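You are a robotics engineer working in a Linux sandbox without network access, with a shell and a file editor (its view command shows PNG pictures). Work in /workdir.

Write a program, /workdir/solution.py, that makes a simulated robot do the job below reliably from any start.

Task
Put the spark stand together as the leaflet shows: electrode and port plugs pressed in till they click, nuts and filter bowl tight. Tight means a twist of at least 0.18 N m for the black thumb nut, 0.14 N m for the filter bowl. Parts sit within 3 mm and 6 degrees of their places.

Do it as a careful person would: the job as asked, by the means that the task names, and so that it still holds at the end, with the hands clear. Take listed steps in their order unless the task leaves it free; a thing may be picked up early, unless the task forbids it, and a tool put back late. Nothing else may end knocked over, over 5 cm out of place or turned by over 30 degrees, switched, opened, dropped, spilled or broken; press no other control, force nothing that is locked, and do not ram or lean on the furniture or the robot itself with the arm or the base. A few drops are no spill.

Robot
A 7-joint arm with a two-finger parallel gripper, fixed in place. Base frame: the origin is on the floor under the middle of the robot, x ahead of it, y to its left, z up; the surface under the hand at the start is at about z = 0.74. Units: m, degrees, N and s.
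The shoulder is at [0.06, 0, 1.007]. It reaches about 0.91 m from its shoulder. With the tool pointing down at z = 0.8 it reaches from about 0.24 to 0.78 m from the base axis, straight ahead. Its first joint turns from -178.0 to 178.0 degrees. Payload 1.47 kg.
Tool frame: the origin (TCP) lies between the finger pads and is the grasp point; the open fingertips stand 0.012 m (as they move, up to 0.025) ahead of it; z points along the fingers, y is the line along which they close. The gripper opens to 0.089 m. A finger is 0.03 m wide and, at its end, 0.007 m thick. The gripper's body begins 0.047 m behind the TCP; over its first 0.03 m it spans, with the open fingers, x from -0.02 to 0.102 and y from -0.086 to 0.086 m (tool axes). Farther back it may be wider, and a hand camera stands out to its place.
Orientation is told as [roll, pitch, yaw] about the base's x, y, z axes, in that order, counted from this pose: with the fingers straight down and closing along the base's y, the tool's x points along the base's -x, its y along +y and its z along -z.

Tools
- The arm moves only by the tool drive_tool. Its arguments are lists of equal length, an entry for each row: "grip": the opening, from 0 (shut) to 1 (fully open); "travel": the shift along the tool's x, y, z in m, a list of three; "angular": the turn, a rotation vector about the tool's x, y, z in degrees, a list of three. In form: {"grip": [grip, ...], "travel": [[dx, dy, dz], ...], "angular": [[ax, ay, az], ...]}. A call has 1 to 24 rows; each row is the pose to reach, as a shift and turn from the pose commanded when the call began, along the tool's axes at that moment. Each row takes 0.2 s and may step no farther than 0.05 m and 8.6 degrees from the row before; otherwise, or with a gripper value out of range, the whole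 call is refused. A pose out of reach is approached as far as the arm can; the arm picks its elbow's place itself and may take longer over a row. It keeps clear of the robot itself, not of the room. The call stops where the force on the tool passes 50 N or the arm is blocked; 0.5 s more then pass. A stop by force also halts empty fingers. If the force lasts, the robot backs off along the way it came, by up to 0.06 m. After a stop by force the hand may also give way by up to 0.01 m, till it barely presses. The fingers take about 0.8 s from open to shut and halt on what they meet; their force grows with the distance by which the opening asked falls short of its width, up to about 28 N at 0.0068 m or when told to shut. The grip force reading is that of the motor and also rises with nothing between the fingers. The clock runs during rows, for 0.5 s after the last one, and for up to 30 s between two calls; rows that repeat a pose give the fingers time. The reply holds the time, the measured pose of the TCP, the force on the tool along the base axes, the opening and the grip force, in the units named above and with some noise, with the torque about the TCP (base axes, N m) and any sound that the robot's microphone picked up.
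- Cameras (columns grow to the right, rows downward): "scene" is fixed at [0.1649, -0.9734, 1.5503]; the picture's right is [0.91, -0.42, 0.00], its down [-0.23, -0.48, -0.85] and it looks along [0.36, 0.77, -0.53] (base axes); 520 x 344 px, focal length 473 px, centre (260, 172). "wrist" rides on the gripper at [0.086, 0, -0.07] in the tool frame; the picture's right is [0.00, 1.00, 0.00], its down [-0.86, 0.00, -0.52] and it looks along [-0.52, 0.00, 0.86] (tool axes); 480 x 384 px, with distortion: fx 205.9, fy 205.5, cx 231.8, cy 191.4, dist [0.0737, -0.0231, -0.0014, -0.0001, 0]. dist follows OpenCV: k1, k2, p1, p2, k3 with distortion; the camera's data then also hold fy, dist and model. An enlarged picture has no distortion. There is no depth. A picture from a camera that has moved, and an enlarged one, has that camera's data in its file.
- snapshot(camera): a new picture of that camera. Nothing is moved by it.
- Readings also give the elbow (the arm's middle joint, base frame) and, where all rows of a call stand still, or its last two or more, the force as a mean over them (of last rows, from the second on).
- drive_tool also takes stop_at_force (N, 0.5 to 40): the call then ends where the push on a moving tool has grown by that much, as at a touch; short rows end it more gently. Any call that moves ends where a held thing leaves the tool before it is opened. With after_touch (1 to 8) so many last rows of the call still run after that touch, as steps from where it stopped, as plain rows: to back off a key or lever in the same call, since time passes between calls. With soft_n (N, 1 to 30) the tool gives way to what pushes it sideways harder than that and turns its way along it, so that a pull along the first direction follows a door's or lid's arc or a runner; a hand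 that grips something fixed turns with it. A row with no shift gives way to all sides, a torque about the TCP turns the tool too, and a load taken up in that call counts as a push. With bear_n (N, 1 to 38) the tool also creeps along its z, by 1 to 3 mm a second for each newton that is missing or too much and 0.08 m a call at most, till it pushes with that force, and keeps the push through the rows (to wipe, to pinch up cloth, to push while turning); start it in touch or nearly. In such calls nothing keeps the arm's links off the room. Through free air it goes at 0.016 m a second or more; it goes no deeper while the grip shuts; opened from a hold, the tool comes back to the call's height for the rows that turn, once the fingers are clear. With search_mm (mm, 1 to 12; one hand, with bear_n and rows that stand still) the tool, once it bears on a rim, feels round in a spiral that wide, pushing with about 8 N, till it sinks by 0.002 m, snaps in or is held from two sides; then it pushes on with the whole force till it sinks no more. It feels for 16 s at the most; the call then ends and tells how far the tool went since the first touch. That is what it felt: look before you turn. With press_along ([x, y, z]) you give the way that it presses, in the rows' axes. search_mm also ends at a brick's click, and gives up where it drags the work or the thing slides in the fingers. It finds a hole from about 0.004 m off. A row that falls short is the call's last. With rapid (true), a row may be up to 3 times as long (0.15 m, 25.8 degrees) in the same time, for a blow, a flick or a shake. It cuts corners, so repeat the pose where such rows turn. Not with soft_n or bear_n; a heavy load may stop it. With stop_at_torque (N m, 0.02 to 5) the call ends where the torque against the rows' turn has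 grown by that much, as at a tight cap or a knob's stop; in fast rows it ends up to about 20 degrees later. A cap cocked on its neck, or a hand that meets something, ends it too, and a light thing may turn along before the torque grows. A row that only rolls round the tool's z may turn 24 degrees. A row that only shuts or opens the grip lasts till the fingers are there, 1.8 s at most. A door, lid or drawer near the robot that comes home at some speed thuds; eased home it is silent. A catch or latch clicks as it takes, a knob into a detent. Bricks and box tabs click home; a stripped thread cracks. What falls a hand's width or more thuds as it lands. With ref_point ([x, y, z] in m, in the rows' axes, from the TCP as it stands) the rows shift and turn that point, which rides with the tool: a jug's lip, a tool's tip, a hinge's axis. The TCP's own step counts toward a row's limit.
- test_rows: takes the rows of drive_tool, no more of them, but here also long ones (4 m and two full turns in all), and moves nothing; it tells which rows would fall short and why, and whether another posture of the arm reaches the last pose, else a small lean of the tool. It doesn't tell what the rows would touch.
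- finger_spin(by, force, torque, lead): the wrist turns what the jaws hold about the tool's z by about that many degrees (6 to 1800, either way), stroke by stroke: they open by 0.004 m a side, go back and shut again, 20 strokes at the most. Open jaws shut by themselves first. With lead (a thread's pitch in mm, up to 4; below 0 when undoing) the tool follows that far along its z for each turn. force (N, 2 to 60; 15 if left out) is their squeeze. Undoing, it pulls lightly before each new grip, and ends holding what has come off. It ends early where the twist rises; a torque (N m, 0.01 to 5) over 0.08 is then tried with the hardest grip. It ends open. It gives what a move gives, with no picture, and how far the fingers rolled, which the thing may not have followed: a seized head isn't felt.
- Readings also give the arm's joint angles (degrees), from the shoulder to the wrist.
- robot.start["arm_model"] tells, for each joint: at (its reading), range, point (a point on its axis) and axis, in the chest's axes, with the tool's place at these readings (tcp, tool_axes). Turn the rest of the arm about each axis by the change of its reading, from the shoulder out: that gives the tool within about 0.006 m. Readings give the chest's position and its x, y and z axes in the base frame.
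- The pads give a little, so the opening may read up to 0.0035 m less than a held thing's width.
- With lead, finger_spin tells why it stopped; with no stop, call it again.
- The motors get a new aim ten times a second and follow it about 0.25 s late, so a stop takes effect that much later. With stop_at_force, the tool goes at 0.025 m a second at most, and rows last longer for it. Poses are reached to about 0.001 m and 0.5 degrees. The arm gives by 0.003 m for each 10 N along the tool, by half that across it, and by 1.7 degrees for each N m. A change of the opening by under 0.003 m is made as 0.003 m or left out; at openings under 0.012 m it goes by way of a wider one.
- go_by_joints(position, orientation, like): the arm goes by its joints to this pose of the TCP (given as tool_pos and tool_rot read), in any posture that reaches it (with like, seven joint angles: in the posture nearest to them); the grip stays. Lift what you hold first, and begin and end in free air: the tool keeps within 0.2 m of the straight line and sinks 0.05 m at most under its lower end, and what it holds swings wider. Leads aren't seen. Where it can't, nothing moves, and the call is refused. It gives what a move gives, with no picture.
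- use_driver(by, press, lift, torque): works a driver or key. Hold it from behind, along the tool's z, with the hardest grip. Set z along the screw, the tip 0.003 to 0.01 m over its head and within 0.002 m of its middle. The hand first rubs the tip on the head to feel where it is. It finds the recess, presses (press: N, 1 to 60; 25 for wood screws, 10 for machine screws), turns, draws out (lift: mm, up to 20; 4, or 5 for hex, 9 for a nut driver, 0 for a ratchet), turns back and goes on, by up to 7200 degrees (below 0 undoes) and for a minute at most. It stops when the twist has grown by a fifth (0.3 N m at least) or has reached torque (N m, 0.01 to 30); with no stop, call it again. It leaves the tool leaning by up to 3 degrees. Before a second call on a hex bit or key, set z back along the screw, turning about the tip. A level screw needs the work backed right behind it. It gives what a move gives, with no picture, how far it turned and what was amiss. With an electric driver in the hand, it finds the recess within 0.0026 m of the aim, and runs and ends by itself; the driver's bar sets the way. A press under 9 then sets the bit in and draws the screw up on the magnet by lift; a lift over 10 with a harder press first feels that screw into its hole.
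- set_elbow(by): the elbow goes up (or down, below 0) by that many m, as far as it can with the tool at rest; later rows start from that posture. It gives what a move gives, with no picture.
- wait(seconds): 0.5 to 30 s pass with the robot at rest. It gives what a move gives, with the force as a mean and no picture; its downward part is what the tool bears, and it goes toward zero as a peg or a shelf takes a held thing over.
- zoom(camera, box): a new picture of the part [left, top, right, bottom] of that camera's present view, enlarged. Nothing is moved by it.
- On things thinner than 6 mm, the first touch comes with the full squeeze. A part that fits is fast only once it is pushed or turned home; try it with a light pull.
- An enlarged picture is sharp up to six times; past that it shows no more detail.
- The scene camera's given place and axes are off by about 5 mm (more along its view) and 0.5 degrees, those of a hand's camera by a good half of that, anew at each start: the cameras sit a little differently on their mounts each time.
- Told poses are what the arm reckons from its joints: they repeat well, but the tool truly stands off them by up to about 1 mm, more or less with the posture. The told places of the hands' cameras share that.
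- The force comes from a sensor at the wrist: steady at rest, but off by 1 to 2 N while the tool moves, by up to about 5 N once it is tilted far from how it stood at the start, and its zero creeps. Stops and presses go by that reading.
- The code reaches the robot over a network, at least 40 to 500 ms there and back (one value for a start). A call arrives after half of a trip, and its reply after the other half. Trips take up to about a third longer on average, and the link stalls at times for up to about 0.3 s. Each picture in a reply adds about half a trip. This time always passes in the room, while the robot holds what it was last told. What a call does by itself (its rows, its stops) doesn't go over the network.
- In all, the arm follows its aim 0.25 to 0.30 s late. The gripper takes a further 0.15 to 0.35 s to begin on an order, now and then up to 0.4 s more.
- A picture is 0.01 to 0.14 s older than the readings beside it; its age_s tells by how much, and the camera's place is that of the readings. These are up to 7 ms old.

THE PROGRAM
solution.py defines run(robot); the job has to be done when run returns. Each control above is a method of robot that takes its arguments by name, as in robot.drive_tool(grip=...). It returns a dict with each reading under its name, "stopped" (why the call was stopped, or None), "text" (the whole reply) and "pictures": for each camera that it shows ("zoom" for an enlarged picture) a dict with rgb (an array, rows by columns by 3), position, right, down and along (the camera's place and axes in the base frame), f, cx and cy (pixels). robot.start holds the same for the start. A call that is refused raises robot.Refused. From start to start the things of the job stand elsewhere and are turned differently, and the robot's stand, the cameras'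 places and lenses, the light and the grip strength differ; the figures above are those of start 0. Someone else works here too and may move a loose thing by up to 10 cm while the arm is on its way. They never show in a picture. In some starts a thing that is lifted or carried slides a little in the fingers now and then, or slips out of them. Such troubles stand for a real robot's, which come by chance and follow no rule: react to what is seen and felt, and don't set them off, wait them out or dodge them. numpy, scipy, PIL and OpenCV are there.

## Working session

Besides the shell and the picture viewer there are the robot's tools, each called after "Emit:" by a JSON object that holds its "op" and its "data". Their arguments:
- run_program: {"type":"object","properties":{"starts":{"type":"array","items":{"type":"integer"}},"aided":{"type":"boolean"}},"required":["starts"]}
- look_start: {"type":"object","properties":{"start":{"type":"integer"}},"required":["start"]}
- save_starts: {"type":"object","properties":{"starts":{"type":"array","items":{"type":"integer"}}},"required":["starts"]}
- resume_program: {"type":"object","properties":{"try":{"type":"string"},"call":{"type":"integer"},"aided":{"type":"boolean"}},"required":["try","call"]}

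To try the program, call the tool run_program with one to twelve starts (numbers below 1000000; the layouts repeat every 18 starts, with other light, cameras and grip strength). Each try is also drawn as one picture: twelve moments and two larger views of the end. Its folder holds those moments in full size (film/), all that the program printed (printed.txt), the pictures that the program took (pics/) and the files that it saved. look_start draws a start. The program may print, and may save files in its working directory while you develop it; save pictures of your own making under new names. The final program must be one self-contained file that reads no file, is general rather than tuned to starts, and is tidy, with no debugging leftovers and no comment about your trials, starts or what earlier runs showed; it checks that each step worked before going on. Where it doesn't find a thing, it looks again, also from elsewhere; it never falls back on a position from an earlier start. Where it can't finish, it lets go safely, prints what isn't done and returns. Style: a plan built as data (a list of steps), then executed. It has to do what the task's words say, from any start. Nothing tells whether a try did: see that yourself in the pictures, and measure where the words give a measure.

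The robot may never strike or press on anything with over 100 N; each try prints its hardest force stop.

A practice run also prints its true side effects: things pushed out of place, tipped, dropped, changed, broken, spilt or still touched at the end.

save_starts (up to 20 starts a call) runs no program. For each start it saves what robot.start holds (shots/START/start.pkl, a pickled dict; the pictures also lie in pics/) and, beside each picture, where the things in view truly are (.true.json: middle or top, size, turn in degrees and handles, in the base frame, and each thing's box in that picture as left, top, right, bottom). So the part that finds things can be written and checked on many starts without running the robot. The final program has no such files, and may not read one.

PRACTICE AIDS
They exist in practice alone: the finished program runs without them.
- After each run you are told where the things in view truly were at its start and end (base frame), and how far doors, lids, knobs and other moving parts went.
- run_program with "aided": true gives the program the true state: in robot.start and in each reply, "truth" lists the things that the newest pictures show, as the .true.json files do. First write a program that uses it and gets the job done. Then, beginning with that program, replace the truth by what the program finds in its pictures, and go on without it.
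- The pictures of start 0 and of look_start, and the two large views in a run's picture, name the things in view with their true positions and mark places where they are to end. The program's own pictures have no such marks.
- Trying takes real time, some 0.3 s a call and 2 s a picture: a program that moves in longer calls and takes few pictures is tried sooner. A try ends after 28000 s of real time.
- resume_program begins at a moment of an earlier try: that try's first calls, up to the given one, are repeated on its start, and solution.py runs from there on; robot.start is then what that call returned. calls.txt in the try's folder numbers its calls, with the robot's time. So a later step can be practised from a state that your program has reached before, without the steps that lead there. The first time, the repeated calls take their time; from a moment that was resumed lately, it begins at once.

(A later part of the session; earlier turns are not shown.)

```bash
cd /workdir && cat src/80_work.py; cat dev/x16.py; cat b.sh
```

```text
# ---------------------------------------------------------------------------
# Handling the parts.
# ---------------------------------------------------------------------------

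def both_ways(*slants):
    return tuple(dict.fromkeys(sign * slant for slant in slants for sign in (1, -1)))


# The slants of the fingers to try when a part goes into its seat, is stood up, is laid down or is on its head.
SLIGHT = both_ways(0, 15, 30)
SEATING = dict.fromkeys((NUT, SLIDE, BLUE_PLUG, RED_PLUG), both_ways(0, 15, 30, 45, 55, 62))
TURNING = both_ways(0, 20, 35, 45, 52, 58, 64)
LAYING = both_ways(90, 70, 110, 125, 135, 145, 55, 35)
OVERTURNED = (180, *both_ways(165, 150))
GAPS = (18, 11, 7)          # how much wider than a part the fingers may come down round it


def upright_at(spot):
    return [pose(spot, turn(Z * yaw)) for yaw in range(0, 360, 15)]


def inverted_at(kind, spot):
    return [place @ pose(kind.height * Z, turn(Y * 180)) for place in upright_at(spot)]


def lying_at(kind, spot):
    """Poses of a part that lies across the arm's reach, where the hand can lean either way."""
    return [resting(kind, turn(Z * (bearing(spot) + yaw)) @ turn(Y * tilt), spot, spot[2])
            for yaw in (90, -90) for tilt in (90, -90)]


class Hand:
    """Takes parts, carries them and sets them down."""

    def __init__(self, bench):
        self.bench, self.arm, self.eye = bench, bench.arm, bench.eye
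        self.kind = self.held = self.width = None
        self.slants_used = []

    def trusted(self, slants):
        """The slants but those that have been tried twice on this part already."""
        return [slant for slant in slants if slant == 0 or self.slants_used.count(slant) < 2]

    def load(self):
        return [carry(self.held, self.kind.shape.points)] if self.kind else []

    def rise(self, height):
        """Goes straight up by at least this much."""
        level = self.arm.tool[2, 3] + height
        for _ in range(2):
            if self.arm.tool[2, 3] < level - 4:
                self.arm.glide(shifted(self.arm.aim, (level - self.arm.tool[2, 3]) * Z))
                self.arm.check_aim()

    def hover(self, part, stance):
        """Goes to where the open fingers are just over the part."""
        self.arm.grip = stance.opening
        top = carry(part.place, part.kind.shape.points)[:, 2].max()
        tips = carry(stance.tool, hand_skin(stance.opening))[:, 2].min()
        self.arm.travel(shifted(stance.tool, Z * (top + 14 - tips)), self.bench.relief())

    def descend(self, goal):
        """Lowers the open fingers round a part; if they touch down just short of the goal, that will do."""
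        self.arm.line(goal, step=4, stop_at_force=6)
        short = self.arm.tool[2, 3] - goal[2, 3]
        if short > 4:
            raise Setback("the fingers met something on their way down")
        self.arm.line_up(shifted(goal, Z * (short + 1)) if short > 2 else goal)

    def take(self, part, grasp, stance):
        """Goes over the part, checks that it is still there, grips it and lifts it."""
        arm, kind = self.arm, part.kind
        self.slants_used.append(grasp.slant)
        self.hover(part, stance)
        view = self.eye.picture(part.middle, 2 * kind.shape.reach + 40)
        again = refined(part, [view], self.bench.relief(without=part), sway=0.01, rise=0.05, rough=())
        note("recheck", (again.middle - part.middle).round(2), round(again.merit, 2))
        if again.merit < 0.35 or norm(again.middle - part.middle) > 3:
            raise Setback(f"the {kind.name} is not where it was")
        goal = shifted(stance.tool, (again.middle - part.middle) / 2)
        self.descend(goal)
        arm.set_grip(0)
        if abs(arm.opening + 0.5 - grasp.width) > 3.5:
            arm.set_grip(stance.opening)
            raise Setback(f"the fingers did not close on the {kind.name}")
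        held = inverse(arm.tool) @ goal @ grasp.held
        held[1, 3] = 0
        self.lift(part, held)

    def lift(self, part, held):
        """Lifts a part that the fingers have closed on."""
        self.kind, self.held, self.width = part.kind, held, self.arm.opening
        self.arm.grip = 0
        self.arm.trail.clear()
        self.bench.loose = [other for other in self.bench.loose if other is not part]
        self.rise(22)
        self.check_hold()

    def holding(self):
        return self.kind is not None and self.arm.opening > self.width - 3

    def lost_at(self):
        """Where the hand was when the part slipped out."""
        return next((at for at, opening in self.arm.trail if opening <= self.width - 3), self.arm.tool[:3, 3])

    def check_hold(self):
        if not self.holding():
            raise Setback(f"the {self.kind.name} slipped out")

    def see_held(self):
        """Measures how the part sits between the fingers."""
        self.check_hold()
        shape = self.kind.shape
        view = self.eye.picture(carry(self.arm.tool @ self.held, shape.middle), 2 * shape.reach + 24)
        keep("held", view, kind=self.kind.name, held=self.held)
        self.held = in_fingers(self.kind, self.held, view, self.bench.relief())

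    def tool_for(self, place, tool):
        """The tool pose, much like the given one, that brings the held part to a pose."""
        now = tool @ self.held
        axes = swing(now[:3, 2], place[:3, 2] * np.sign(now[:3, 2] @ place[:3, 2])) @ now[:3, :3]
        if not self.kind.round:
            axes = turn(Z * wrapped(bearing(place[:3, 1]) - bearing(axes[:, 1]), 180)) @ axes
        middle = self.kind.shape.middle
        return pose(carry(place, middle) - axes @ middle, axes) @ inverse(self.held)

    def let_go(self, opening):
        """Opens the fingers; gives the part as it should now stand."""
        part = Part(self.kind, self.arm.tool @ self.held, 1.0)
        self.bench.loose.append(part)
        self.kind = None
        self.arm.set_grip(opening)
        return part

    def set_down(self, grasp, stance):
        """Stands or lays the held part on the table."""
        arm = self.arm
        arm.travel(shifted(stance.tool, 18 * Z), self.bench.relief(), self.load())
        self.see_held()
        goal = self.tool_for(stance.tool @ grasp.held, stance.tool)
        arm.line(shifted(goal, 8 * Z))
        arm.line(shifted(goal, -9 * Z), step=1, stop_at_force=3)
        self.let_go(stance.opening)
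        self.rise(25)

    def put_aside(self):
        """Sets the held part down on the bare table in the grasp that it is in."""
        relief, grasp = self.bench.relief(), Grasp(self.held, self.width, 0, 0)
        for drop, spot in itertools.product((5, 11), self.bench.free_spots(self.arm.tool[:3, 3])):
            places = upright_at(spot + drop * Z) + lying_at(self.kind, spot + drop * Z)
            stance = Reach(self.arm, places, relief, (18,)).best(grasp)
            if stance:
                return self.set_down(grasp, stance)
        raise Setback(f"there is no room to put down the {self.kind.name}")

    def shift(self, part):
        """Moves a part to the bare table: upright if that can be done, else lying, else on its head.

        Tells whether the fingers could get at it.
        """
        kind, spots, relief = part.kind, self.bench.free_spots(part.middle), self.bench.relief(without=part)
        taking = Reach(self.arm, equivalents(kind, part.place), relief, GAPS)
        choices = [(upright_at(spot), TURNING) for spot in spots if kind.shape is not PLUG_SHAPE]
        choices += [(lying_at(kind, spot + Z * drop), LAYING) for drop in (0, 5) for spot in spots[:2]
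                    if kind.height > 10]
        choices += [(inverted_at(kind, spot), OVERTURNED) for spot in spots if part.tilt > 150]
        for places, slants in choices:
            move = plan_move(kind, taking, Reach(self.arm, places, relief, (18,)), self.trusted(slants))
            if move:
                note("turn", kind.name, move[0].slant, [round(m.cost) for m in move])
                self.take(part, *move[:2])
                self.set_down(move[0], move[2])
                return True
        return False

    def make_room(self, part):
        """Moves the nearest loose part that may be keeping the fingers from this one; tells whether there was any."""
        def gap(other):
            return norm(other.middle - part.middle) - other.kind.shape.reach - part.kind.shape.reach

        for other in sorted(self.bench.loose, key=gap):
            if other is not part and gap(other) < 45:
                other = self.bench.examine(other)
                if other is None or self.shift(other):
                    return True
        return False

    def coax(self, part):
        """Pushes a part that is hemmed in a little way into the open; tells whether that could be done."""
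        push = plan_push(self.arm, part, self.bench.relief(), self.bench.relief(without=part))
        if push is None:
            return False
        note("coax", push.start[:3, 3].round(1), push.way.round(2), push.stroke, round(push.cost))
        self.hover(part, Stance(push.start, 0, 0))
        self.descend(push.start)
        self.arm.line(shifted(self.arm.aim, push.way * push.stroke), step=3, stop_at_force=6)
        self.arm.line(shifted(self.arm.aim, -5 * push.way))
        self.rise(25)
        part.place = shifted(part.place, push.way * PUSH_LENGTH)
        return True
def run(robot):
    print({k:robot.start.get(k) for k in ('clock','stopped','fingers rolled','strokes','torque')})
cd /workdir; cat src/*.py dev/log.py dev/$1.py > solution.py; python3 -m py_compile solution.py
```

```bash
cd /workdir && cat src/40_finding.py; cat dev/log.py; cat dev/hold.py; cat dev/final.py
```

```text
# ---------------------------------------------------------------------------
# Finding things in pictures.
# ---------------------------------------------------------------------------

def level_grid(centre, half, cell, height):
    ticks = np.arange(-half, half + cell / 2, cell)
    x, y = np.meshgrid(centre[0] + ticks, centre[1] + ticks)
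    return np.dstack([x, y, np.full(x.shape, height)])


def find_slabs(view, colours, size, height, count, yaw_step=4):
    """The likeliest places of a level rectangle of these colours, as (score, pose on the table)."""
    cell, rim = 4.0, 12.0
    grid = level_grid(view.eye, 620, cell, TABLE_HEIGHT + height)
    picture, _ = view.overhead(colours, grid)
    offsets = level_grid((0, 0), cell * math.ceil((norm(size) / 2 + rim) / cell), cell, 0)
    scores = []
    for yaw in range(0, 180, yaw_step):
        beyond = (abs(offsets @ turn(Z * yaw))[..., :2] - np.divide(size, 2)).max(-1)
        inside, around = (-beyond / cell + 0.5).clip(0, 1), (beyond > cell / 2) & (beyond < rim)
        kernel = (inside / inside.sum() - around / around.sum()).astype(np.float32)
        scores.append(cv2.filter2D(picture, -1, kernel, borderType=cv2.BORDER_CONSTANT))
    best, yaws, found = np.max(scores, 0), np.argmax(scores, 0) * yaw_step, []
    for _ in range(count):
        at = np.unravel_index(best.argmax(), best.shape)
        found.append((float(best[at]), pose(grid[at] - Z * height, turn(Z * yaws[at]))))
        best[np.linalg.norm(grid - grid[at], axis=-1) < min(size)] = 0
    return found


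def slid(place, unknowns):
    """A pose shifted by three unknowns and turned about the vertical by the fourth."""
    return nudged(place, np.r_[unknowns[:3], 0, 0, unknowns[3]])


def fit_standing(shape, place, views, windows, spread=(15, 15, 0.7, 5), **hindrances):
    """Fits a thing that stands on the table; gives its pose and how well the pictures bear it out."""
    sights = [Sight(shape, view, lambda u, view=view: (slid(place, u), view.camera), **hindrances)
              for view in views]
    unknowns = fit(sights, spread, windows)
    return slid(place, unknowns), float(np.mean([sight.support(unknowns) for sight in sights]))


def either_way(place):
    return place, place @ pose(axes=turn(Z * 180))


def find_base(view, cover):
    """The pose of the base, or None."""
    slabs = find_slabs(view, ("olive", "copper", "brass"), (250, 140), 16, 3)
    fits = [fit_standing(BASE, place, [view], (8, 5, 3, 2), cover=cover)
            for score, rough in slabs if score > 0.35 for place in either_way(rough)]
    note("slabs", [round(found[1], 2) for found in fits])
    base, support = max(fits, key=lambda found: found[1], default=(None, 0))
    return base if support > 0.4 else None


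def fit_board(rough, views, scatter, windows):
    """The pose of a board, fitted from several starts since its upper and lower edges look alike."""
    fits = [fit_standing(Shape([BOARD]), shifted(rough, (x, y, 0)), views, windows)
            for x, y in itertools.product((-scatter, 0, scatter), repeat=2)]
    place, _ = max(fits, key=lambda found: found[1])
    return shifted(place, Z * (rough[2, 3] - place[2, 3]))


def find_boards(view, close_up):
    """Shapes and poses of the boards; close_up takes an enlarged picture of a point."""
    boards = []
    for score, rough in find_slabs(view, ("wood",), (190, 230), BOARD_THICKNESS, 2):
        if score > 0.3:
            views = [view, close_up(rough[:3, 3], 400)]
            level = fit_board(rough, views, 7, (5, 3, 2))
            choices = [(shape, place) for shape in (CHAMBER_BOARD, ARGON_BOARD) for place in either_way(level)]
            boards.append(max(choices, key=lambda choice: fit_standing(
                Shape(choice[0].solids[1:], choice[0].holes), choice[1], views[1:], (4, 3, 2), (3, 3, 0.5, 1))[1]))
    return boards


def find_leaflet(view):
    """The pose of the leaflet's lower edge, or None."""
    score, rough = find_slabs(view, ("white",), (SHEET_WIDTH, 8), 6, 1, yaw_step=2)[0]
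    return max(either_way(rough), key=lambda place: place[:2, 1] @ place[:2, 3]) if score > 0.35 else None


def calibrate(views, base, cover):
    """A correction of the camera's mount and the pose of the base, from views all round the base."""
    def mount(unknowns):
        return pose(unknowns[4:7], turn(unknowns[7:]))

    def support(unknowns):
        return min(sight.support(unknowns) for sight in sights)

    sights = [Sight(BASE, view, lambda u, view=view: (slid(base, u), view.camera @ mount(u)), cover)
              for view in views]
    spread, fine = (15, 15, 0.4, 5, 4, 4, 4, 0.5, 0.5, 0.5), (4, 3, 2, 1.4, 1, 0.7, 0.5)
    starts = (None, fit(sights, spread, (20, 15, 10, 6, 4), "copper"))
    best = max((fit(sights, spread, coarse + fine, start=start) for start in starts for coarse in ((), (6, 5, 4))),
               key=support)
    return mount(best), slid(base, best), support(best)


@dataclass(eq=False)
class Part:
    """A part where it was seen, and how well the pictures bear that out."""

    kind: Kind
    place: np.ndarray
    merit: float = 0.0

    @property
    def middle(self):
        return carry(self.place, self.kind.shape.middle)

    @property
    def foot(self):
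        return carry(self.place, self.kind.shape.points)[:, 2].min()

    @property
    def tilt(self):
        return angle_between(self.place[:3, 2], Z)


@functools.lru_cache(maxsize=None)
def attitudes(kind):
    """The ways a part may rest, as rotations."""
    if not kind.round:
        tilts = (0 * Y, 25 * Y, -25 * Y, 30 * X, -30 * X) if kind is PLATE else (0 * Y, 90 * Y, 55 * Y, -55 * Y, 90 * X)
        return [turn(Z * yaw) @ turn(tilt) for tilt in tilts for yaw in range(0, 180, 10)]
    rings = [(0, 360), (28, 45), (58, 24), (90, 20)]
    if not kind.either_end:
        rings += [(122, 24)] if kind is ELECTRODE else [(122, 24), (152, 45), (180, 360)]
    return [turn(Z * yaw) @ turn(Y * tilt) for tilt, step in rings for yaw in range(0, 360, step)]


def resting(kind, attitude, spot, height):
    """The pose of a part in this attitude, its middle over the spot and its foot at the height."""
    middle, foot = attitude @ kind.shape.middle, (kind.shape.points @ attitude[2]).min()
    return pose((spot[0] - middle[0], spot[1] - middle[1], height - foot), attitude)


class Patch:
    """A reduced cut-out of a view round a point, for trying a part's outline on it."""

    SIZE, SLACK = 96, 14

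    def __init__(self, kind, view, point):
        self.kind, self.view = kind, view
        span = max(8, round(4.2 * kind.shape.reach * view.focal / max(carry(view.from_world, point)[2], 20.0)))
        self.corner, self.shrink = np.rint(view.project(point) - span / 2), self.SIZE / span
        shift = np.c_[np.eye(2), -self.corner]
        free = np.float32(1 - view.hand)
        reach = 2 * round(0.9 / self.shrink) + 1
        self.free, self.colour, self.crisp = (
            cv2.resize(cv2.warpAffine(image * free, shift, (span, span)), (self.SIZE, self.SIZE),
                       interpolation=cv2.INTER_AREA)
            for image in (free, view.likeness(kind.colour), cv2.dilate(view.crisp, np.ones((reach, reach)))))

    def masks(self, place):
        """Masks of the part's body, of a band round it and of its outline."""
        def hull(points):
            pixels = (self.view.project(carry(place, points)) - self.corner + 0.5) * self.shrink - 0.5
            corners = cv2.convexHull(np.rint(pixels.clip(-4000, 4000) * 4).astype(np.int32))
            return cv2.fillConvexPoly(np.zeros((self.SIZE, self.SIZE), np.uint8), corners, 1, shift=2)

        body = np.max([hull(piece) for piece in self.kind.shape.painted], 0)
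        band = cv2.dilate(body, np.ones((7, 7))) - body
        if self.kind in (SEAL, CHAMBER_RING):
            mouths = self.kind.shape.holes[0].pieces()
            body &= 1 - (hull(mouths[0][:24]) & hull(mouths[-1][24:]))
        return body, band, body - cv2.erode(body, cv2.getStructuringElement(cv2.MORPH_CROSS, (3, 3)))

    def blend(self, inside, around, outline):
        """Rates a pose from 0 to 1. Shadows are dark too, so black may go on beyond the outline."""
        spill = 0.4 if self.kind.colour == "black" else 1.0
        return np.sqrt(np.maximum(inside - spill * around, 0) * (0.15 + 0.85 * np.maximum(outline, 0)))

    def match(self, place):
        """How well the part's colour fills its outline and stops there."""
        return float(self.blend(*[(image * mask).sum() / max((self.free * mask).sum(), 0.6 * mask.sum(), 1)
                                  for image, mask in zip((self.colour, self.colour, self.crisp), self.masks(place))]))

    def best_shift(self, place):
        """The part, shifted on the level to where it matches best."""
        scores = self.blend(*[
            cv2.matchTemplate(np.pad(image, self.SLACK), np.float32(mask / max(mask.sum(), 1)), cv2.TM_CCORR)
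            for image, mask in zip((self.colour, self.colour, self.crisp), self.masks(place))])
        _, score, _, at = cv2.minMaxLoc(scores)
        middle = carry(place, self.kind.shape.middle)
        pixel = self.view.project(middle) + (np.array(at) - self.SLACK) / self.shrink
        return Part(self.kind, shifted(place, self.view.ground(pixel, middle[2]) - middle), score)


def blobs(kind, view, count):
    """Pixels where a patch of the part's colour and of about its size shows."""
    scale = view.focal / norm(view.ground(view.size / 2, TABLE_HEIGHT + 20) - view.eye)
    radius = scale * min(kind.shape.reach, max(kind.widths) / 2 + 4)
    shrink = min(1.0, 6 / radius)
    image = cv2.resize(view.likeness(kind.colour) * (1 - view.hand), None, fx=shrink, fy=shrink,
                       interpolation=cv2.INTER_AREA)
    radius *= shrink
    contrast = cv2.GaussianBlur(image, (0, 0), 0.55 * radius) - 0.7 * cv2.GaussianBlur(image, (0, 0), 1.5 * radius)
    rows, columns = np.nonzero((contrast > 0.08) & (contrast >= cv2.dilate(contrast, np.ones((7, 7)))))
    order = np.argsort(-contrast[rows, columns])[:count]
    return (np.c_[columns, rows][order] + 0.5) / shrink - 0.5


def guesses(kind, views, pixel, floor):
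    """Unlike poses that explain a patch of colour in the first view; the others tell how far off it is."""
    view = views[0]
    for level in np.arange(floor.table + 80, floor.table - 1, -4):
        spot = view.ground(pixel, level + min(kind.height, *kind.widths) / 2 + 3)
        height = floor.level_round(spot)
        if height > level - 2:
            break
    height = min(height, level + 2)
    patch, rated, chosen = Patch(kind, view, spot), [], []
    for attitude in attitudes(kind):
        level = carry(resting(kind, attitude, spot, height), kind.shape.middle)[2]
        rated.append(patch.best_shift(resting(kind, attitude, view.ground(pixel, level), height)))
    for part in sorted(rated, key=lambda part: -part.merit * (1.1 if part.tilt < 1 else 1)):
        if part.merit > 0.3 and all(attitude_gap(kind, part.place, other.place) > 27 for other in chosen):
            chosen.append(part)
    chosen = [part for part in chosen[:6] if part.merit > 0.75 * chosen[0].merit]
    return [ranged(part, views) for part in chosen] if len(views) > 1 else chosen


def ranged(part, views):
    """The part, moved along the first view's ray to where the other views show it."""
    ray = views[0].eye - part.middle
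    places = [shifted(part.place, ray / ray[2] * rise) for rise in np.arange(-22.5, 37, 2.5)]
    merits = np.zeros(len(places))
    for first in range(0, len(places), 8):
        middle = carry(places[min(first + 4, len(places) - 1)], part.kind.shape.middle)
        for patch in [Patch(part.kind, view, middle) for view in views[1:]]:
            merits[first:first + 8] += [patch.match(place) for place in places[first:first + 8]]
    return Part(part.kind, places[merits.argmax()], part.merit) if merits.max() > 0.2 else part


def attitude_gap(kind, a, b):
    """The angle between two attitudes of a part, as far as they can be told apart."""
    gap = angle_between(a[:3, 2], b[:3, 2])
    if kind.either_end or not kind.round:
        gap = min(gap, 180 - gap)
    return gap if kind.round else max(gap, abs(wrapped(angle_between(a[:3, 0], b[:3, 0]), 180)))


def refined(part, views, cover=None, sway=20.0, rise=4.0, rough=(5, 4, 3, 2)):
    """The part fitted to the pictures: first to the outline of its colour, then to its edges."""
    kind = part.kind
    centred, back = part.place @ pose(kind.shape.middle), pose(-kind.shape.middle)
    sights = [Sight(kind.shape, view, lambda u, view=view: (nudged(centred, u) @ back, view.camera), cover)
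              for view in views]
    spread = (6, 6, rise, sway, sway, 10)
    unknowns = fit(sights, spread, (12, 9, 7, *rough) if rough and kind is PLATE else rough, kind.colour)
    unknowns = fit(sights, spread, (1.6, 1.1, 0.8, 0.6), start=unknowns)
    result = Part(kind, nudged(centred, unknowns) @ back)
    result.merit = float(np.mean([
        math.sqrt(Patch(kind, sight.view, result.middle).match(result.place) * sight.support(unknowns))
        for sight in sights]))
    return result


def best_fit(starts, views, cover=None):
    """The best of several guesses after fitting; one that stands flat is preferred."""
    fitted = [refined(part, views, cover) for part in starts]
    for part in list(fitted):
        if min(part.tilt, 180 - part.tilt) < 17:
            flat = swing(part.place[:3, 2], Z * np.sign(part.place[2, 2])) @ part.place[:3, :3]
            place = pose(part.middle - flat @ part.kind.shape.middle, flat)
            fitted.append(refined(Part(part.kind, place), views, cover, sway=0.001))
    return max(fitted, key=lambda part: part.merit * (1.07 if part.tilt < 0.1 else 1), default=None)


def find_near(expected, views, floor, cover):
    """The best fit of a part near where it is expected, in views that all show that spot."""
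    kind, spot, starts = expected.kind, expected.middle, []
    for first, view in enumerate(views):
        for pixel in blobs(kind, view, 4):
            if norm(view.ground(pixel, spot[2]) - spot) < kind.shape.reach + 20:
                starts += guesses(kind, views[first:] + views[:first], pixel, floor)
    found = best_fit([expected] + sorted(starts, key=lambda part: -part.merit)[:14], views, cover)
    if kind is NUT:
        return right_side_up(found, floor)
    return window_down(found, views) if kind is SLIDE else found


def right_side_up(nut, floor):
    """The fitted nut, turned over if need be. Both faces look much alike, but the knurl's height tells."""
    knurl = np.mean(NUT.waist) * Z
    height = carry(nut.place, knurl)[2] - floor.level_round(nut.middle)
    if (nut.tilt < 17 and height < 7.5) or (nut.tilt > 163 and 8 < height < 18):
        nut.place = nut.place @ pose(2 * knurl, turn(X * 180))
    return nut


def window_down(slide, views):
    """The fitted slide, turned end for end if its window shows at the wrong end."""
    doubts = []
    for view in views:
        eye = carry(inverse(slide.place), view.eye)
        if abs(unit(eye - SLIDE.shape.middle)[0]) > 0.35:
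            ends = [(np.sign(eye[0]) * 4, 0, height) for height in (SLIDE_WINDOW, SLIDE.height - SLIDE_WINDOW)]
            lower, upper = look_up(view.likeness(SLIDE.colour), view.project(carry(slide.place, ends)))
            doubts.append(lower - upper)
    if doubts and np.mean(doubts) > 0.4:
        slide.place = slide.place @ pose(SLIDE.height * Z, turn(X * 180))
    return slide


def in_fingers(kind, held, view, cover):
    """The pose in the tool's frame of a part that was held so, but may have slid."""
    centred, back = held @ pose(kind.shape.middle), pose(-kind.shape.middle)
    sight = Sight(kind.shape, view, lambda u: (view.tool @ nudged(centred, u) @ back, view.camera), cover)
    fine, free = (1.6, 1.1, 0.8, 0.5), (6, 0.2, 8, 0.3, 10, 0.3)
    firm = fit([sight], (0.6, 0.2, 0.3, 0.2, 0.2, 0.2), fine)
    down = unit(view.tool[2, :3] * (-1, 0, -1))
    starts = [np.r_[down * drop, 0, twist, 0] for drop in (0, 5, 10) for twist in (0, 12, -12)]
    starts += [fit([sight], free, (7, 5, 3, 2), kind.colour, start) for start in starts[::3]]
    loose = max((fit([sight], free, (4, 3, 2, *fine), start=start) for start in starts), key=sight.support)
    has_slid = norm(loose[:3]) > 2 or abs(loose[4]) > 3.5
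    best = loose if has_slid and sight.support(loose) > 1.1 * sight.support(firm) + 0.05 else firm
    note("held", firm[:3].round(1), round(sight.support(firm), 2), loose[[0, 1, 2, 4]].round(1), round(sight.support(loose), 2), "SLID" * (best is loose))
    return nudged(centred, best) @ back

# ---- dev only ----
import pickle, time, traceback
class Logged:
    def __init__(s, robot):
        s.r=robot; s.start=robot.start; s.Refused=robot.Refused; s.n=0; s.f=open('log.txt','w'); s.truth={}; s.note(robot.start); s.t0=time.time(); s.last=robot.start; s.pics={}
    def note(s,r):
        t=r.get('truth') or []
        t=t['things'] if isinstance(t,dict) else t
        s.now=t
        for x in t: s.truth[x['name']]=x
    def say(s,*a):
        print(*a,file=s.f,flush=True)
    def __getattr__(s,name):
        def call(**k):
            try: r=getattr(s.r,name)(**k)
            except s.Refused as e:
                s.say('REFUSED',name,e); raise
            s.n+=1; s.note(r)
            opt={a:(np.round(b,3).tolist() if not isinstance(b,str) else b) for a,b in k.items() if a not in('grip','travel','angular')}
            if 'grip' in k: opt=dict(n=len(k['grip']),g=round(k['grip'][-1]*88.9,1),d=np.round(np.array(k['travel'][-1])*1000,1).tolist(),**opt)
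            if 'tool_pos' in r and name not in('zoom','snapshot'):
                s.last=r
                ex={a:b for a,b in r.items() if b is not None and not a.startswith('stopped in') and a not in('text','clock','tool_pos','tool_rot','wrist_force','mean force','torque','opening','gripper_force','joint angles','elbow',"joints allow a turn about the tool's z of",'chest position','chest axes','truth','pictures')}
                s.say(f"{s.n} {r['clock']} {name[:5]} {opt} -> {np.round(np.array(r['tool_pos'])*1000,1).tolist()} {r['tool_rot']} F{r.get('mean force',r['wrist_force'])} T{r['torque']} o{r['opening']*1000:.1f} g{r['gripper_force']} q{[round(a) for a in r['joint angles']]}",str(ex or '').replace('the force on the tool changed by as much as was asked; the commanded pose now lies on the row\'s line, as far along as the tool got','touch'))
            else: s.say(s.n,name,opt)
            return r
        return call
KEPT=[]
def keep(tag,view,**k):
    KEPT.append(dict(tag=tag,pic=dict(rgb=view.rgb,f=view.focal,cx=view.centre[0]+.5,cy=view.centre[1]+.5,position=view.told[:3,3]/1000,right=view.told[:3,0],down=view.told[:3,1],along=view.told[:3,2]),tool=view.tool,opening=view.opening,mount=inverse(view.told)@view.camera,n=LOG.n,**k))
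def note(*a): LOG.say('#',*a)
TOT={}
def dev_total(part,expect=0):
    t=[t for t in LOG.now if part.kind.name==t['name'] and norm(np.array(t['centre'][:2])*1000-part.place[:2,3])<8]
    if not t: return '?'
    key=[k for k in TOT if norm(np.array(k)-part.place[:2,3])<8]; y=t[0]['yaw']
    if not key: TOT[tuple(part.place[:2,3])]=(0,y); return 0
    tot,p=TOT[key[0]]; tot+=expect+wrapped(p-y-expect); TOT[key[0]]=(tot,y)
    return round(tot-(2160 if part.kind is NUT else 1080))
import re,sys,glob
for d in sorted(glob.glob('runs/%s_start*'%sys.argv[1])):
    L=open(d+'/log.txt').read().split('\n')
    for i,l in enumerate(L):
        if l.startswith('# hold'):
            j=i
            while 'soft_n' not in L[j]: j-=1
            # zero: last call before set_grip
            T=lambda s: float(re.search(r' T\[([^\]]*)\]',s).group(1).split(',')[2])
            R=lambda s: float(re.search(r'\] \[([^\]]*)\] F',s).group(1).split(',')[2])
            z=T(L[j-2]); 
            seq=[s for s in L[j:i] if ' T[' in s]
            tot=[s for s in L[j:i] if s.startswith('# turned') or s.startswith('# stroke')][0].split()[4]
            print(d[-2:],l[7:],'tot',tot,'o',re.search(r' o([\d.]+)',L[j]).group(1),'z',z,[round((T(s)-z)*100) for s in seq][:12],[round(R(s)-R(seq[0]),1) for s in seq][1:7])
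import glob,re,ast,sys
parts=[]
for f in sorted(glob.glob('/workdir/src/*.py')):
    out=[]
    for l in open(f).read().strip('\n').split('\n'):
        if re.match(r'\s+(note|keep|dev_total)\(',l):
            if out[-1].strip()=='for view in views:': out.pop()
            continue
        out.append(l.rstrip())
    parts.append('\n'.join(out))
s=parts[0]+'\n\n'+'\n\n\n'.join(parts[1:])+'\n'
open('/workdir/solution.py','w').write(s)
t=ast.parse(s)
print(len(s.split('\n')),'lines; long:',[i+1 for i,l in enumerate(s.split('\n')) if len(l)>120])
loads={n.id for n in ast.walk(t) if isinstance(n,ast.Name) and isinstance(n.ctx,ast.Load)}|{n.attr for n in ast.walk(t) if isinstance(n,ast.Attribute) and isinstance(n.ctx,ast.Load)}
import builtins
defs=set()
for n in ast.walk(t):
    if isinstance(n,(ast.FunctionDef,ast.ClassDef)): defs.add(n.name)
    if isinstance(n,ast.Name) and isinstance(n.ctx,ast.Store): defs.add(n.id)
    if isinstance(n,ast.Attribute) and isinstance(n.ctx,ast.Store): defs.add(n.attr)
    if isinstance(n,ast.alias): defs.add(n.asname or n.name)
    if isinstance(n,ast.arg): defs.add(n.arg)
    if isinstance(n,ast.ExceptHandler) and n.name: defs.add(n.name)
print('unused:',sorted(d for d in defs-loads if not d.startswith('_')))
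print('undefined:',sorted({n.id for n in ast.walk(t) if isinstance(n,ast.Name)}-defs-set(dir(builtins))))
for fn in ast.walk(t):
    if isinstance(fn,ast.FunctionDef):
        st={n.id for n in ast.walk(fn) if isinstance(n,ast.Name) and isinstance(n.ctx,ast.Store)}|{a.arg for a in fn.args.args}
        ld={n.id for n in ast.walk(fn) if isinstance(n,ast.Name) and isinstance(n.ctx,ast.Load)}
        if st-ld-{'_','self'}: print(' local',fn.name,st-ld-{'_','self'})
```

```bash
cd /workdir && cat src/30_views.py
```

```text
# ---------------------------------------------------------------------------
# Pictures, and fitting known shapes to them.
# ---------------------------------------------------------------------------

ANY = (-9, -8, 8, 9)
TABLE_TINT = (-0.19, -0.01, 5.0)
COLOURS = {     # redness, blueness and lightness (logarithms), each as: none, full, full, none
    "table": ((-0.36, -0.27, -0.14, -0.08), (-0.14, -0.07, 0.07, 0.14), (3.9, 4.3, 5.3, 5.5)),
    "wood": ((0.02, 0.07, 0.17, 0.25), (-0.22, -0.15, -0.03, 0.02), ANY),
    "olive": ((-0.13, -0.07, 0.04, 0.09), (-0.42, -0.32, -0.14, -0.09), ANY),
    "copper": ((0.24, 0.42, 0.8, 0.95), (-0.8, -0.62, -0.2, -0.08), ANY),
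    "brass": ((0.03, 0.12, 0.32, 0.42), (-1.2, -1.0, -0.5, -0.3), ANY),
    "yellow": ((-0.3, -0.15, 0.3, 0.45), (-9, -8, -0.95, -0.55), ANY),
    "green": ((-9, -8, -0.55, -0.3), (-9, -8, -0.18, -0.04), ANY),
    "blue": ((-9, -8, -0.3, -0.1), (0.12, 0.28, 8, 9), ANY),
    "red": ((0.22, 0.5, 8, 9), (-0.25, -0.1, 8, 9), ANY),
    "white": ((-0.12, -0.05, 0.05, 0.1), (-0.22, -0.13, 0.08, 0.16), (4.55, 5.05, 8, 9)),
    "black": ((-0.14, -0.06, 0.18, 0.28), (-0.2, -0.12, 0.18, 0.28), (-9, -8, 4.2, 4.7)),
}


def tints(rgb):
    """Redness, blueness and lightness of each pixel."""
    level = np.log(cv2.GaussianBlur(rgb.astype(np.float32), (0, 0), 1.0) + 12)
    return np.dstack([level[..., 0] - level[..., 1], level[..., 2] - level[..., 1], level.max(2)])


def colour_cast(rgb):
    """How the light and the camera shift all tints, judged by the table top."""
    tint = tints(rgb).reshape(-1, 3)
    table = (abs(tint - TABLE_TINT) < (0.13, 0.2, 0.8)).all(1)
    return np.median(tint[table], 0) - TABLE_TINT if table.mean() > 0.05 else np.zeros(3)


def told_pose(picture):
    return pose(np.multiply(picture["position"], 1000),
                squared_up(np.c_[picture["right"], picture["down"], picture["along"]]))


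class View:
    """An undistorted picture with its camera. The mount is the camera's error on its bracket."""

    def __init__(self, picture, tool, opening, mount, cast):
        self.rgb = picture["rgb"]
        self.focal = picture["f"]
        self.centre = np.array([picture["cx"], picture["cy"]]) - 0.5
        self.size = np.array(self.rgb.shape[1::-1])
        self.told = told_pose(picture)
        self.tool, self.opening = tool, opening
        self.tint, self.likenesses = tints(self.rgb) - np.float32(cast), {}
        self.smooth = cv2.GaussianBlur(16 * np.sqrt(self.rgb.astype(np.float32) + 8), (0, 0), 0.9)
        self.remount(mount)

    def remount(self, mount):
        self.camera = self.told @ mount
        self.from_world = inverse(self.camera)
        self.eye = self.camera[:3, 3]
        fingers = [box.pieces()[0] for box in finger_boxes(self.opening)]
        reach = 2 * round(self.focal / 70) + 1
        self.hand = cv2.dilate(self.silhouette(fingers, self.from_world @ self.tool), np.ones((reach, reach)))

    def likeness(self, colour):
        """How much each pixel is of the colour, from 0 to 1."""
        if colour not in self.likenesses:
            shares = [np.interp(self.tint[..., i], ramp, (0, 1, 1, 0)) for i, ramp in enumerate(COLOURS[colour])]
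            self.likenesses[colour] = np.min(shares, 0).astype(np.float32)
        return self.likenesses[colour]

    def crisp(self):
        """How much each pixel is on a sharp edge, as those of shadows are not."""
        slopes = [cv2.Sobel(self.smooth, -1, *order) / 8 for order in ((1, 0), (0, 1))]
        steepness = np.sqrt((slopes[0] ** 2 + slopes[1] ** 2).sum(2))
        return ((steepness - cv2.GaussianBlur(steepness, (0, 0), 3) - 0.7) / 3).clip(0, 1)

    def overhead(self, colours, grid):
        """How much the spots of a grid in the room are of these colours, and which of them are seen."""
        pixels = self.project(grid).astype(np.float32)
        seen = self.shows(pixels) & (look_up(self.hand, pixels) == 0)
        image = np.max([self.likeness(colour) for colour in colours], 0)
        return cv2.remap(image, pixels, None, cv2.INTER_LINEAR) * seen, seen

    def pixels(self, points):
        """Pixels of points that are given in the camera's own frame."""
        return points[..., :2] / np.maximum(points[..., 2:], 1.0) * self.focal + self.centre

    def project(self, points):
        return self.pixels(carry(self.from_world, points))

    def ground(self, pixels, height):
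        """Where the rays through the pixels meet a level plane."""
        pixels = np.asarray(pixels, float)
        rays = np.concatenate([(pixels - self.centre) / self.focal, np.ones((*pixels.shape[:-1], 1))], -1)
        rays = rays @ self.camera[:3, :3].T
        return self.eye + rays * (height - self.eye[2]) / np.minimum(rays[..., 2:], -1e-3)

    def shows(self, pixels, border=3):
        return ((pixels >= border) & (pixels < self.size - 1 - border)).all(-1)

    def silhouette(self, pieces, seen_from, into=None):
        """Mask of convex pieces whose pose in the camera's frame is given."""
        mask = np.zeros(self.rgb.shape[:2], np.uint8) if into is None else into
        for piece in pieces:
            points = carry(seen_from, piece)
            if points[:, 2].min() > 5:
                hull = cv2.convexHull(np.rint(self.pixels(points).clip(-8000, 8000) * 4).astype(np.int32))
                cv2.fillConvexPoly(mask, hull, 1, shift=2)
        return mask

    def profiles(self, image, pixels, normals, offsets):
        """The image along each normal, averaged a little along the edge."""
        along = normals[:, ::-1] * (-1, 1)
        total = 0
        for aside in (-2, 0, 2):
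            spots = (pixels + aside * along)[:, None] + normals[:, None] * offsets[:, None]
            total = total + cv2.remap(image, spots.astype(np.float32), None, cv2.INTER_LINEAR,
                                      borderMode=cv2.BORDER_REPLICATE)
        return total / 3

    def find_edges(self, pixels, normals, window):
        """Offsets to the likeliest picture edge along each normal, and how sure each is."""
        offsets = np.arange(-window - 1, window + 1.01, 0.5)
        profile = self.profiles(self.smooth, pixels, normals, offsets)
        contrast = np.linalg.norm(profile[:, 2:] - profile[:, :-2], axis=-1)
        offset, strength = nearest_peak(contrast, offsets[1:-1], window, 12)
        return offset, ((strength - 1.5) / 5).clip(0, 1)

    def find_outline(self, colour, pixels, normals, window, depth):
        """Offsets along each outward normal to where the colour ends, and how sure each is."""
        depth = max(2, round(depth))
        offsets = np.arange(-round(window) - depth, round(window) + depth + 1.0)
        running = np.cumsum(self.profiles(self.likeness(colour), pixels, normals, offsets), 1) / depth
        inside, outside = (running[:, depth:-depth] - running[:, :-2 * depth],
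                           running[:, 2 * depth:] - running[:, depth:-depth])
        crisp = self.profiles(self.crisp, pixels, normals, offsets[depth:-depth] + 0.5)
        offset, strength = nearest_peak((inside - 0.7 * outside) * (crisp + 0.1), offsets[depth:-depth] + 0.5,
                                        window, 0.5)
        return offset, ((strength - 0.05) / 0.3).clip(0, 1)


def nearest_peak(curves, offsets, window, enough):
    """Place and height of each curve's best peak, with a liking for the middle."""
    inner = curves[:, 1:-1]
    peaks = (inner >= curves[:, :-2]) & (inner > curves[:, 2:])
    merit = np.where(peaks, np.minimum(inner, enough) * np.exp(-1.4 * (offsets[1:-1] / window) ** 2), 0)
    rows, best = np.arange(len(curves)), merit.argmax(1) + 1
    before, peak, after = (curves[rows, best + k] for k in (-1, 0, 1))
    between_samples = (0.5 * (before - after) / np.minimum(before - 2 * peak + after, -1e-6)).clip(-1, 1)
    return offsets[best] + between_samples * (offsets[1] - offsets[0]), np.where(merit.max(1) > 0, peak, 0)


@dataclass
class Sight:
    """One shape in one view. From a vector of unknowns, locate gives its pose and the camera's."""

    shape: Shape
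    view: View
    locate: object
    cover: object = None        # relief of what may stand in front of it
    blocked: object = None      # mask of pixels that show something nearer

    def seen_from(self, unknowns):
        place, camera = self.locate(unknowns)
        return inverse(camera) @ place

    def samples(self, unknowns):
        """Its visible edge points, their pixels, their normals in the picture, and pixels per mm."""
        place, camera = self.locate(unknowns)
        seen_from, eye = inverse(camera) @ place, carry(inverse(place), camera[:3, 3])
        scale = self.view.focal / max(carry(seen_from, self.shape.middle)[2], 20.0)
        points, tangents = self.shape.edges(eye, max(1.0, 4 / scale, self.shape.reach / 50))
        pixels = self.view.pixels(carry(seen_from, points))
        along = self.view.pixels(carry(seen_from, points + 0.1 * tangents)) - pixels
        keep = self.view.shows(pixels) & (np.linalg.norm(along, axis=1) > 0.025 * scale)
        keep[keep] = look_up(self.view.hand, pixels[keep]) == 0
        if self.blocked is not None:
            keep[keep] = look_up(self.blocked, pixels[keep]) == 0
        if self.cover is not None:
            keep &= ~self.cover.hides(carry(place, points), camera[:3, 3])
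        return points[keep], pixels[keep], unit(along[keep])[:, ::-1] * (-1, 1), scale

    def matches(self, unknowns, window, colour=None):
        """Edge points with the picture's edges (or the colour's outline) that go with them."""
        points, pixels, normals, scale = self.samples(unknowns)
        if colour and len(points):
            mask = self.view.silhouette(self.shape.painted, self.seen_from(unknowns))
            side = (look_up(mask, pixels - 2 * normals).astype(int) - look_up(mask, pixels + 2 * normals))
            points, pixels, normals = points[side != 0], pixels[side != 0], (normals * side[:, None])[side != 0]
        if not len(points):
            return None
        if colour:
            offsets, weights = self.view.find_outline(colour, pixels, normals, max(window * scale, 3), 2 * scale)
        else:
            offsets, weights = self.view.find_edges(pixels, normals, max(window * scale, 1.5))
        return points, pixels, normals / scale, offsets / scale, weights

    def support(self, unknowns):
        """The share of its edges that the picture bears out."""
        _, pixels, normals, scale = self.samples(unknowns)
        if len(pixels) < 12:
            return 0.0
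        offsets, weights = self.view.find_edges(pixels, normals, max(0.8 * scale, 2.0))
        return float(np.mean(weights * np.exp(-0.5 * (offsets / max(0.3 * scale, 0.7)) ** 2)))


def look_up(image, pixels):
    cells = np.rint(pixels.clip(-1e4, 1e4)).astype(int)
    return image[cells[..., 1].clip(0, image.shape[0] - 1), cells[..., 0].clip(0, image.shape[1] - 1)]


def fit(sights, spread, windows, colour=None, start=None):
    """The unknowns that lay the shapes best on the pictures; spread is how far each may be from 0."""
    prior = 1 / np.asarray(spread, float) ** 2
    unknowns = np.zeros(len(prior)) if start is None else np.array(start, float)
    for window in windows:
        slopes, gaps, weights = [], [], []
        for sight in sights:
            matched = sight.matches(unknowns, window, colour)
            if matched:
                points, pixels, normals, offsets, sureness = matched
                moved = np.array([sight.view.pixels(carry(sight.seen_from(unknowns + 0.01 * step), points))
                                  for step in np.eye(len(prior))])
                slopes.append(((moved - pixels) * normals).sum(-1).T / 0.01)
                gaps.append(offsets)
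                weights.append(sureness)
        if not slopes:
            break
        slope, gap, weight = np.vstack(slopes), np.concatenate(gaps), np.concatenate(weights)
        change = np.zeros(len(prior))
        for leeway in (1.0, 0.6, 0.4, 0.35, 0.35):
            trust = weight / (1 + ((slope @ change - gap) / (leeway * window)) ** 2) / (0.3 + window) ** 2
            change = np.linalg.solve(slope.T @ (slope * trust[:, None]) + np.diag(prior),
                                     slope.T @ (trust * gap) - prior * unknowns)
        unknowns = unknowns + change
    return unknowns
```

```bash
cd /workdir && python3 -c "
from PIL import Image
fs=['runs/053_start98/pics/584_zoom.png','runs/053_start98/pics/596_zoom.png','runs/053_start98/pics/600_zoom.png','runs/053_start86/pics/560_zoom.png']
S=Image.new('RGB',(960,768))
for i,f in enumerate(fs): S.paste(Image.open(f),((i%2)*480,(i//2)*384))
S.save('dev/v.png')"
```

```text
(no output)
```

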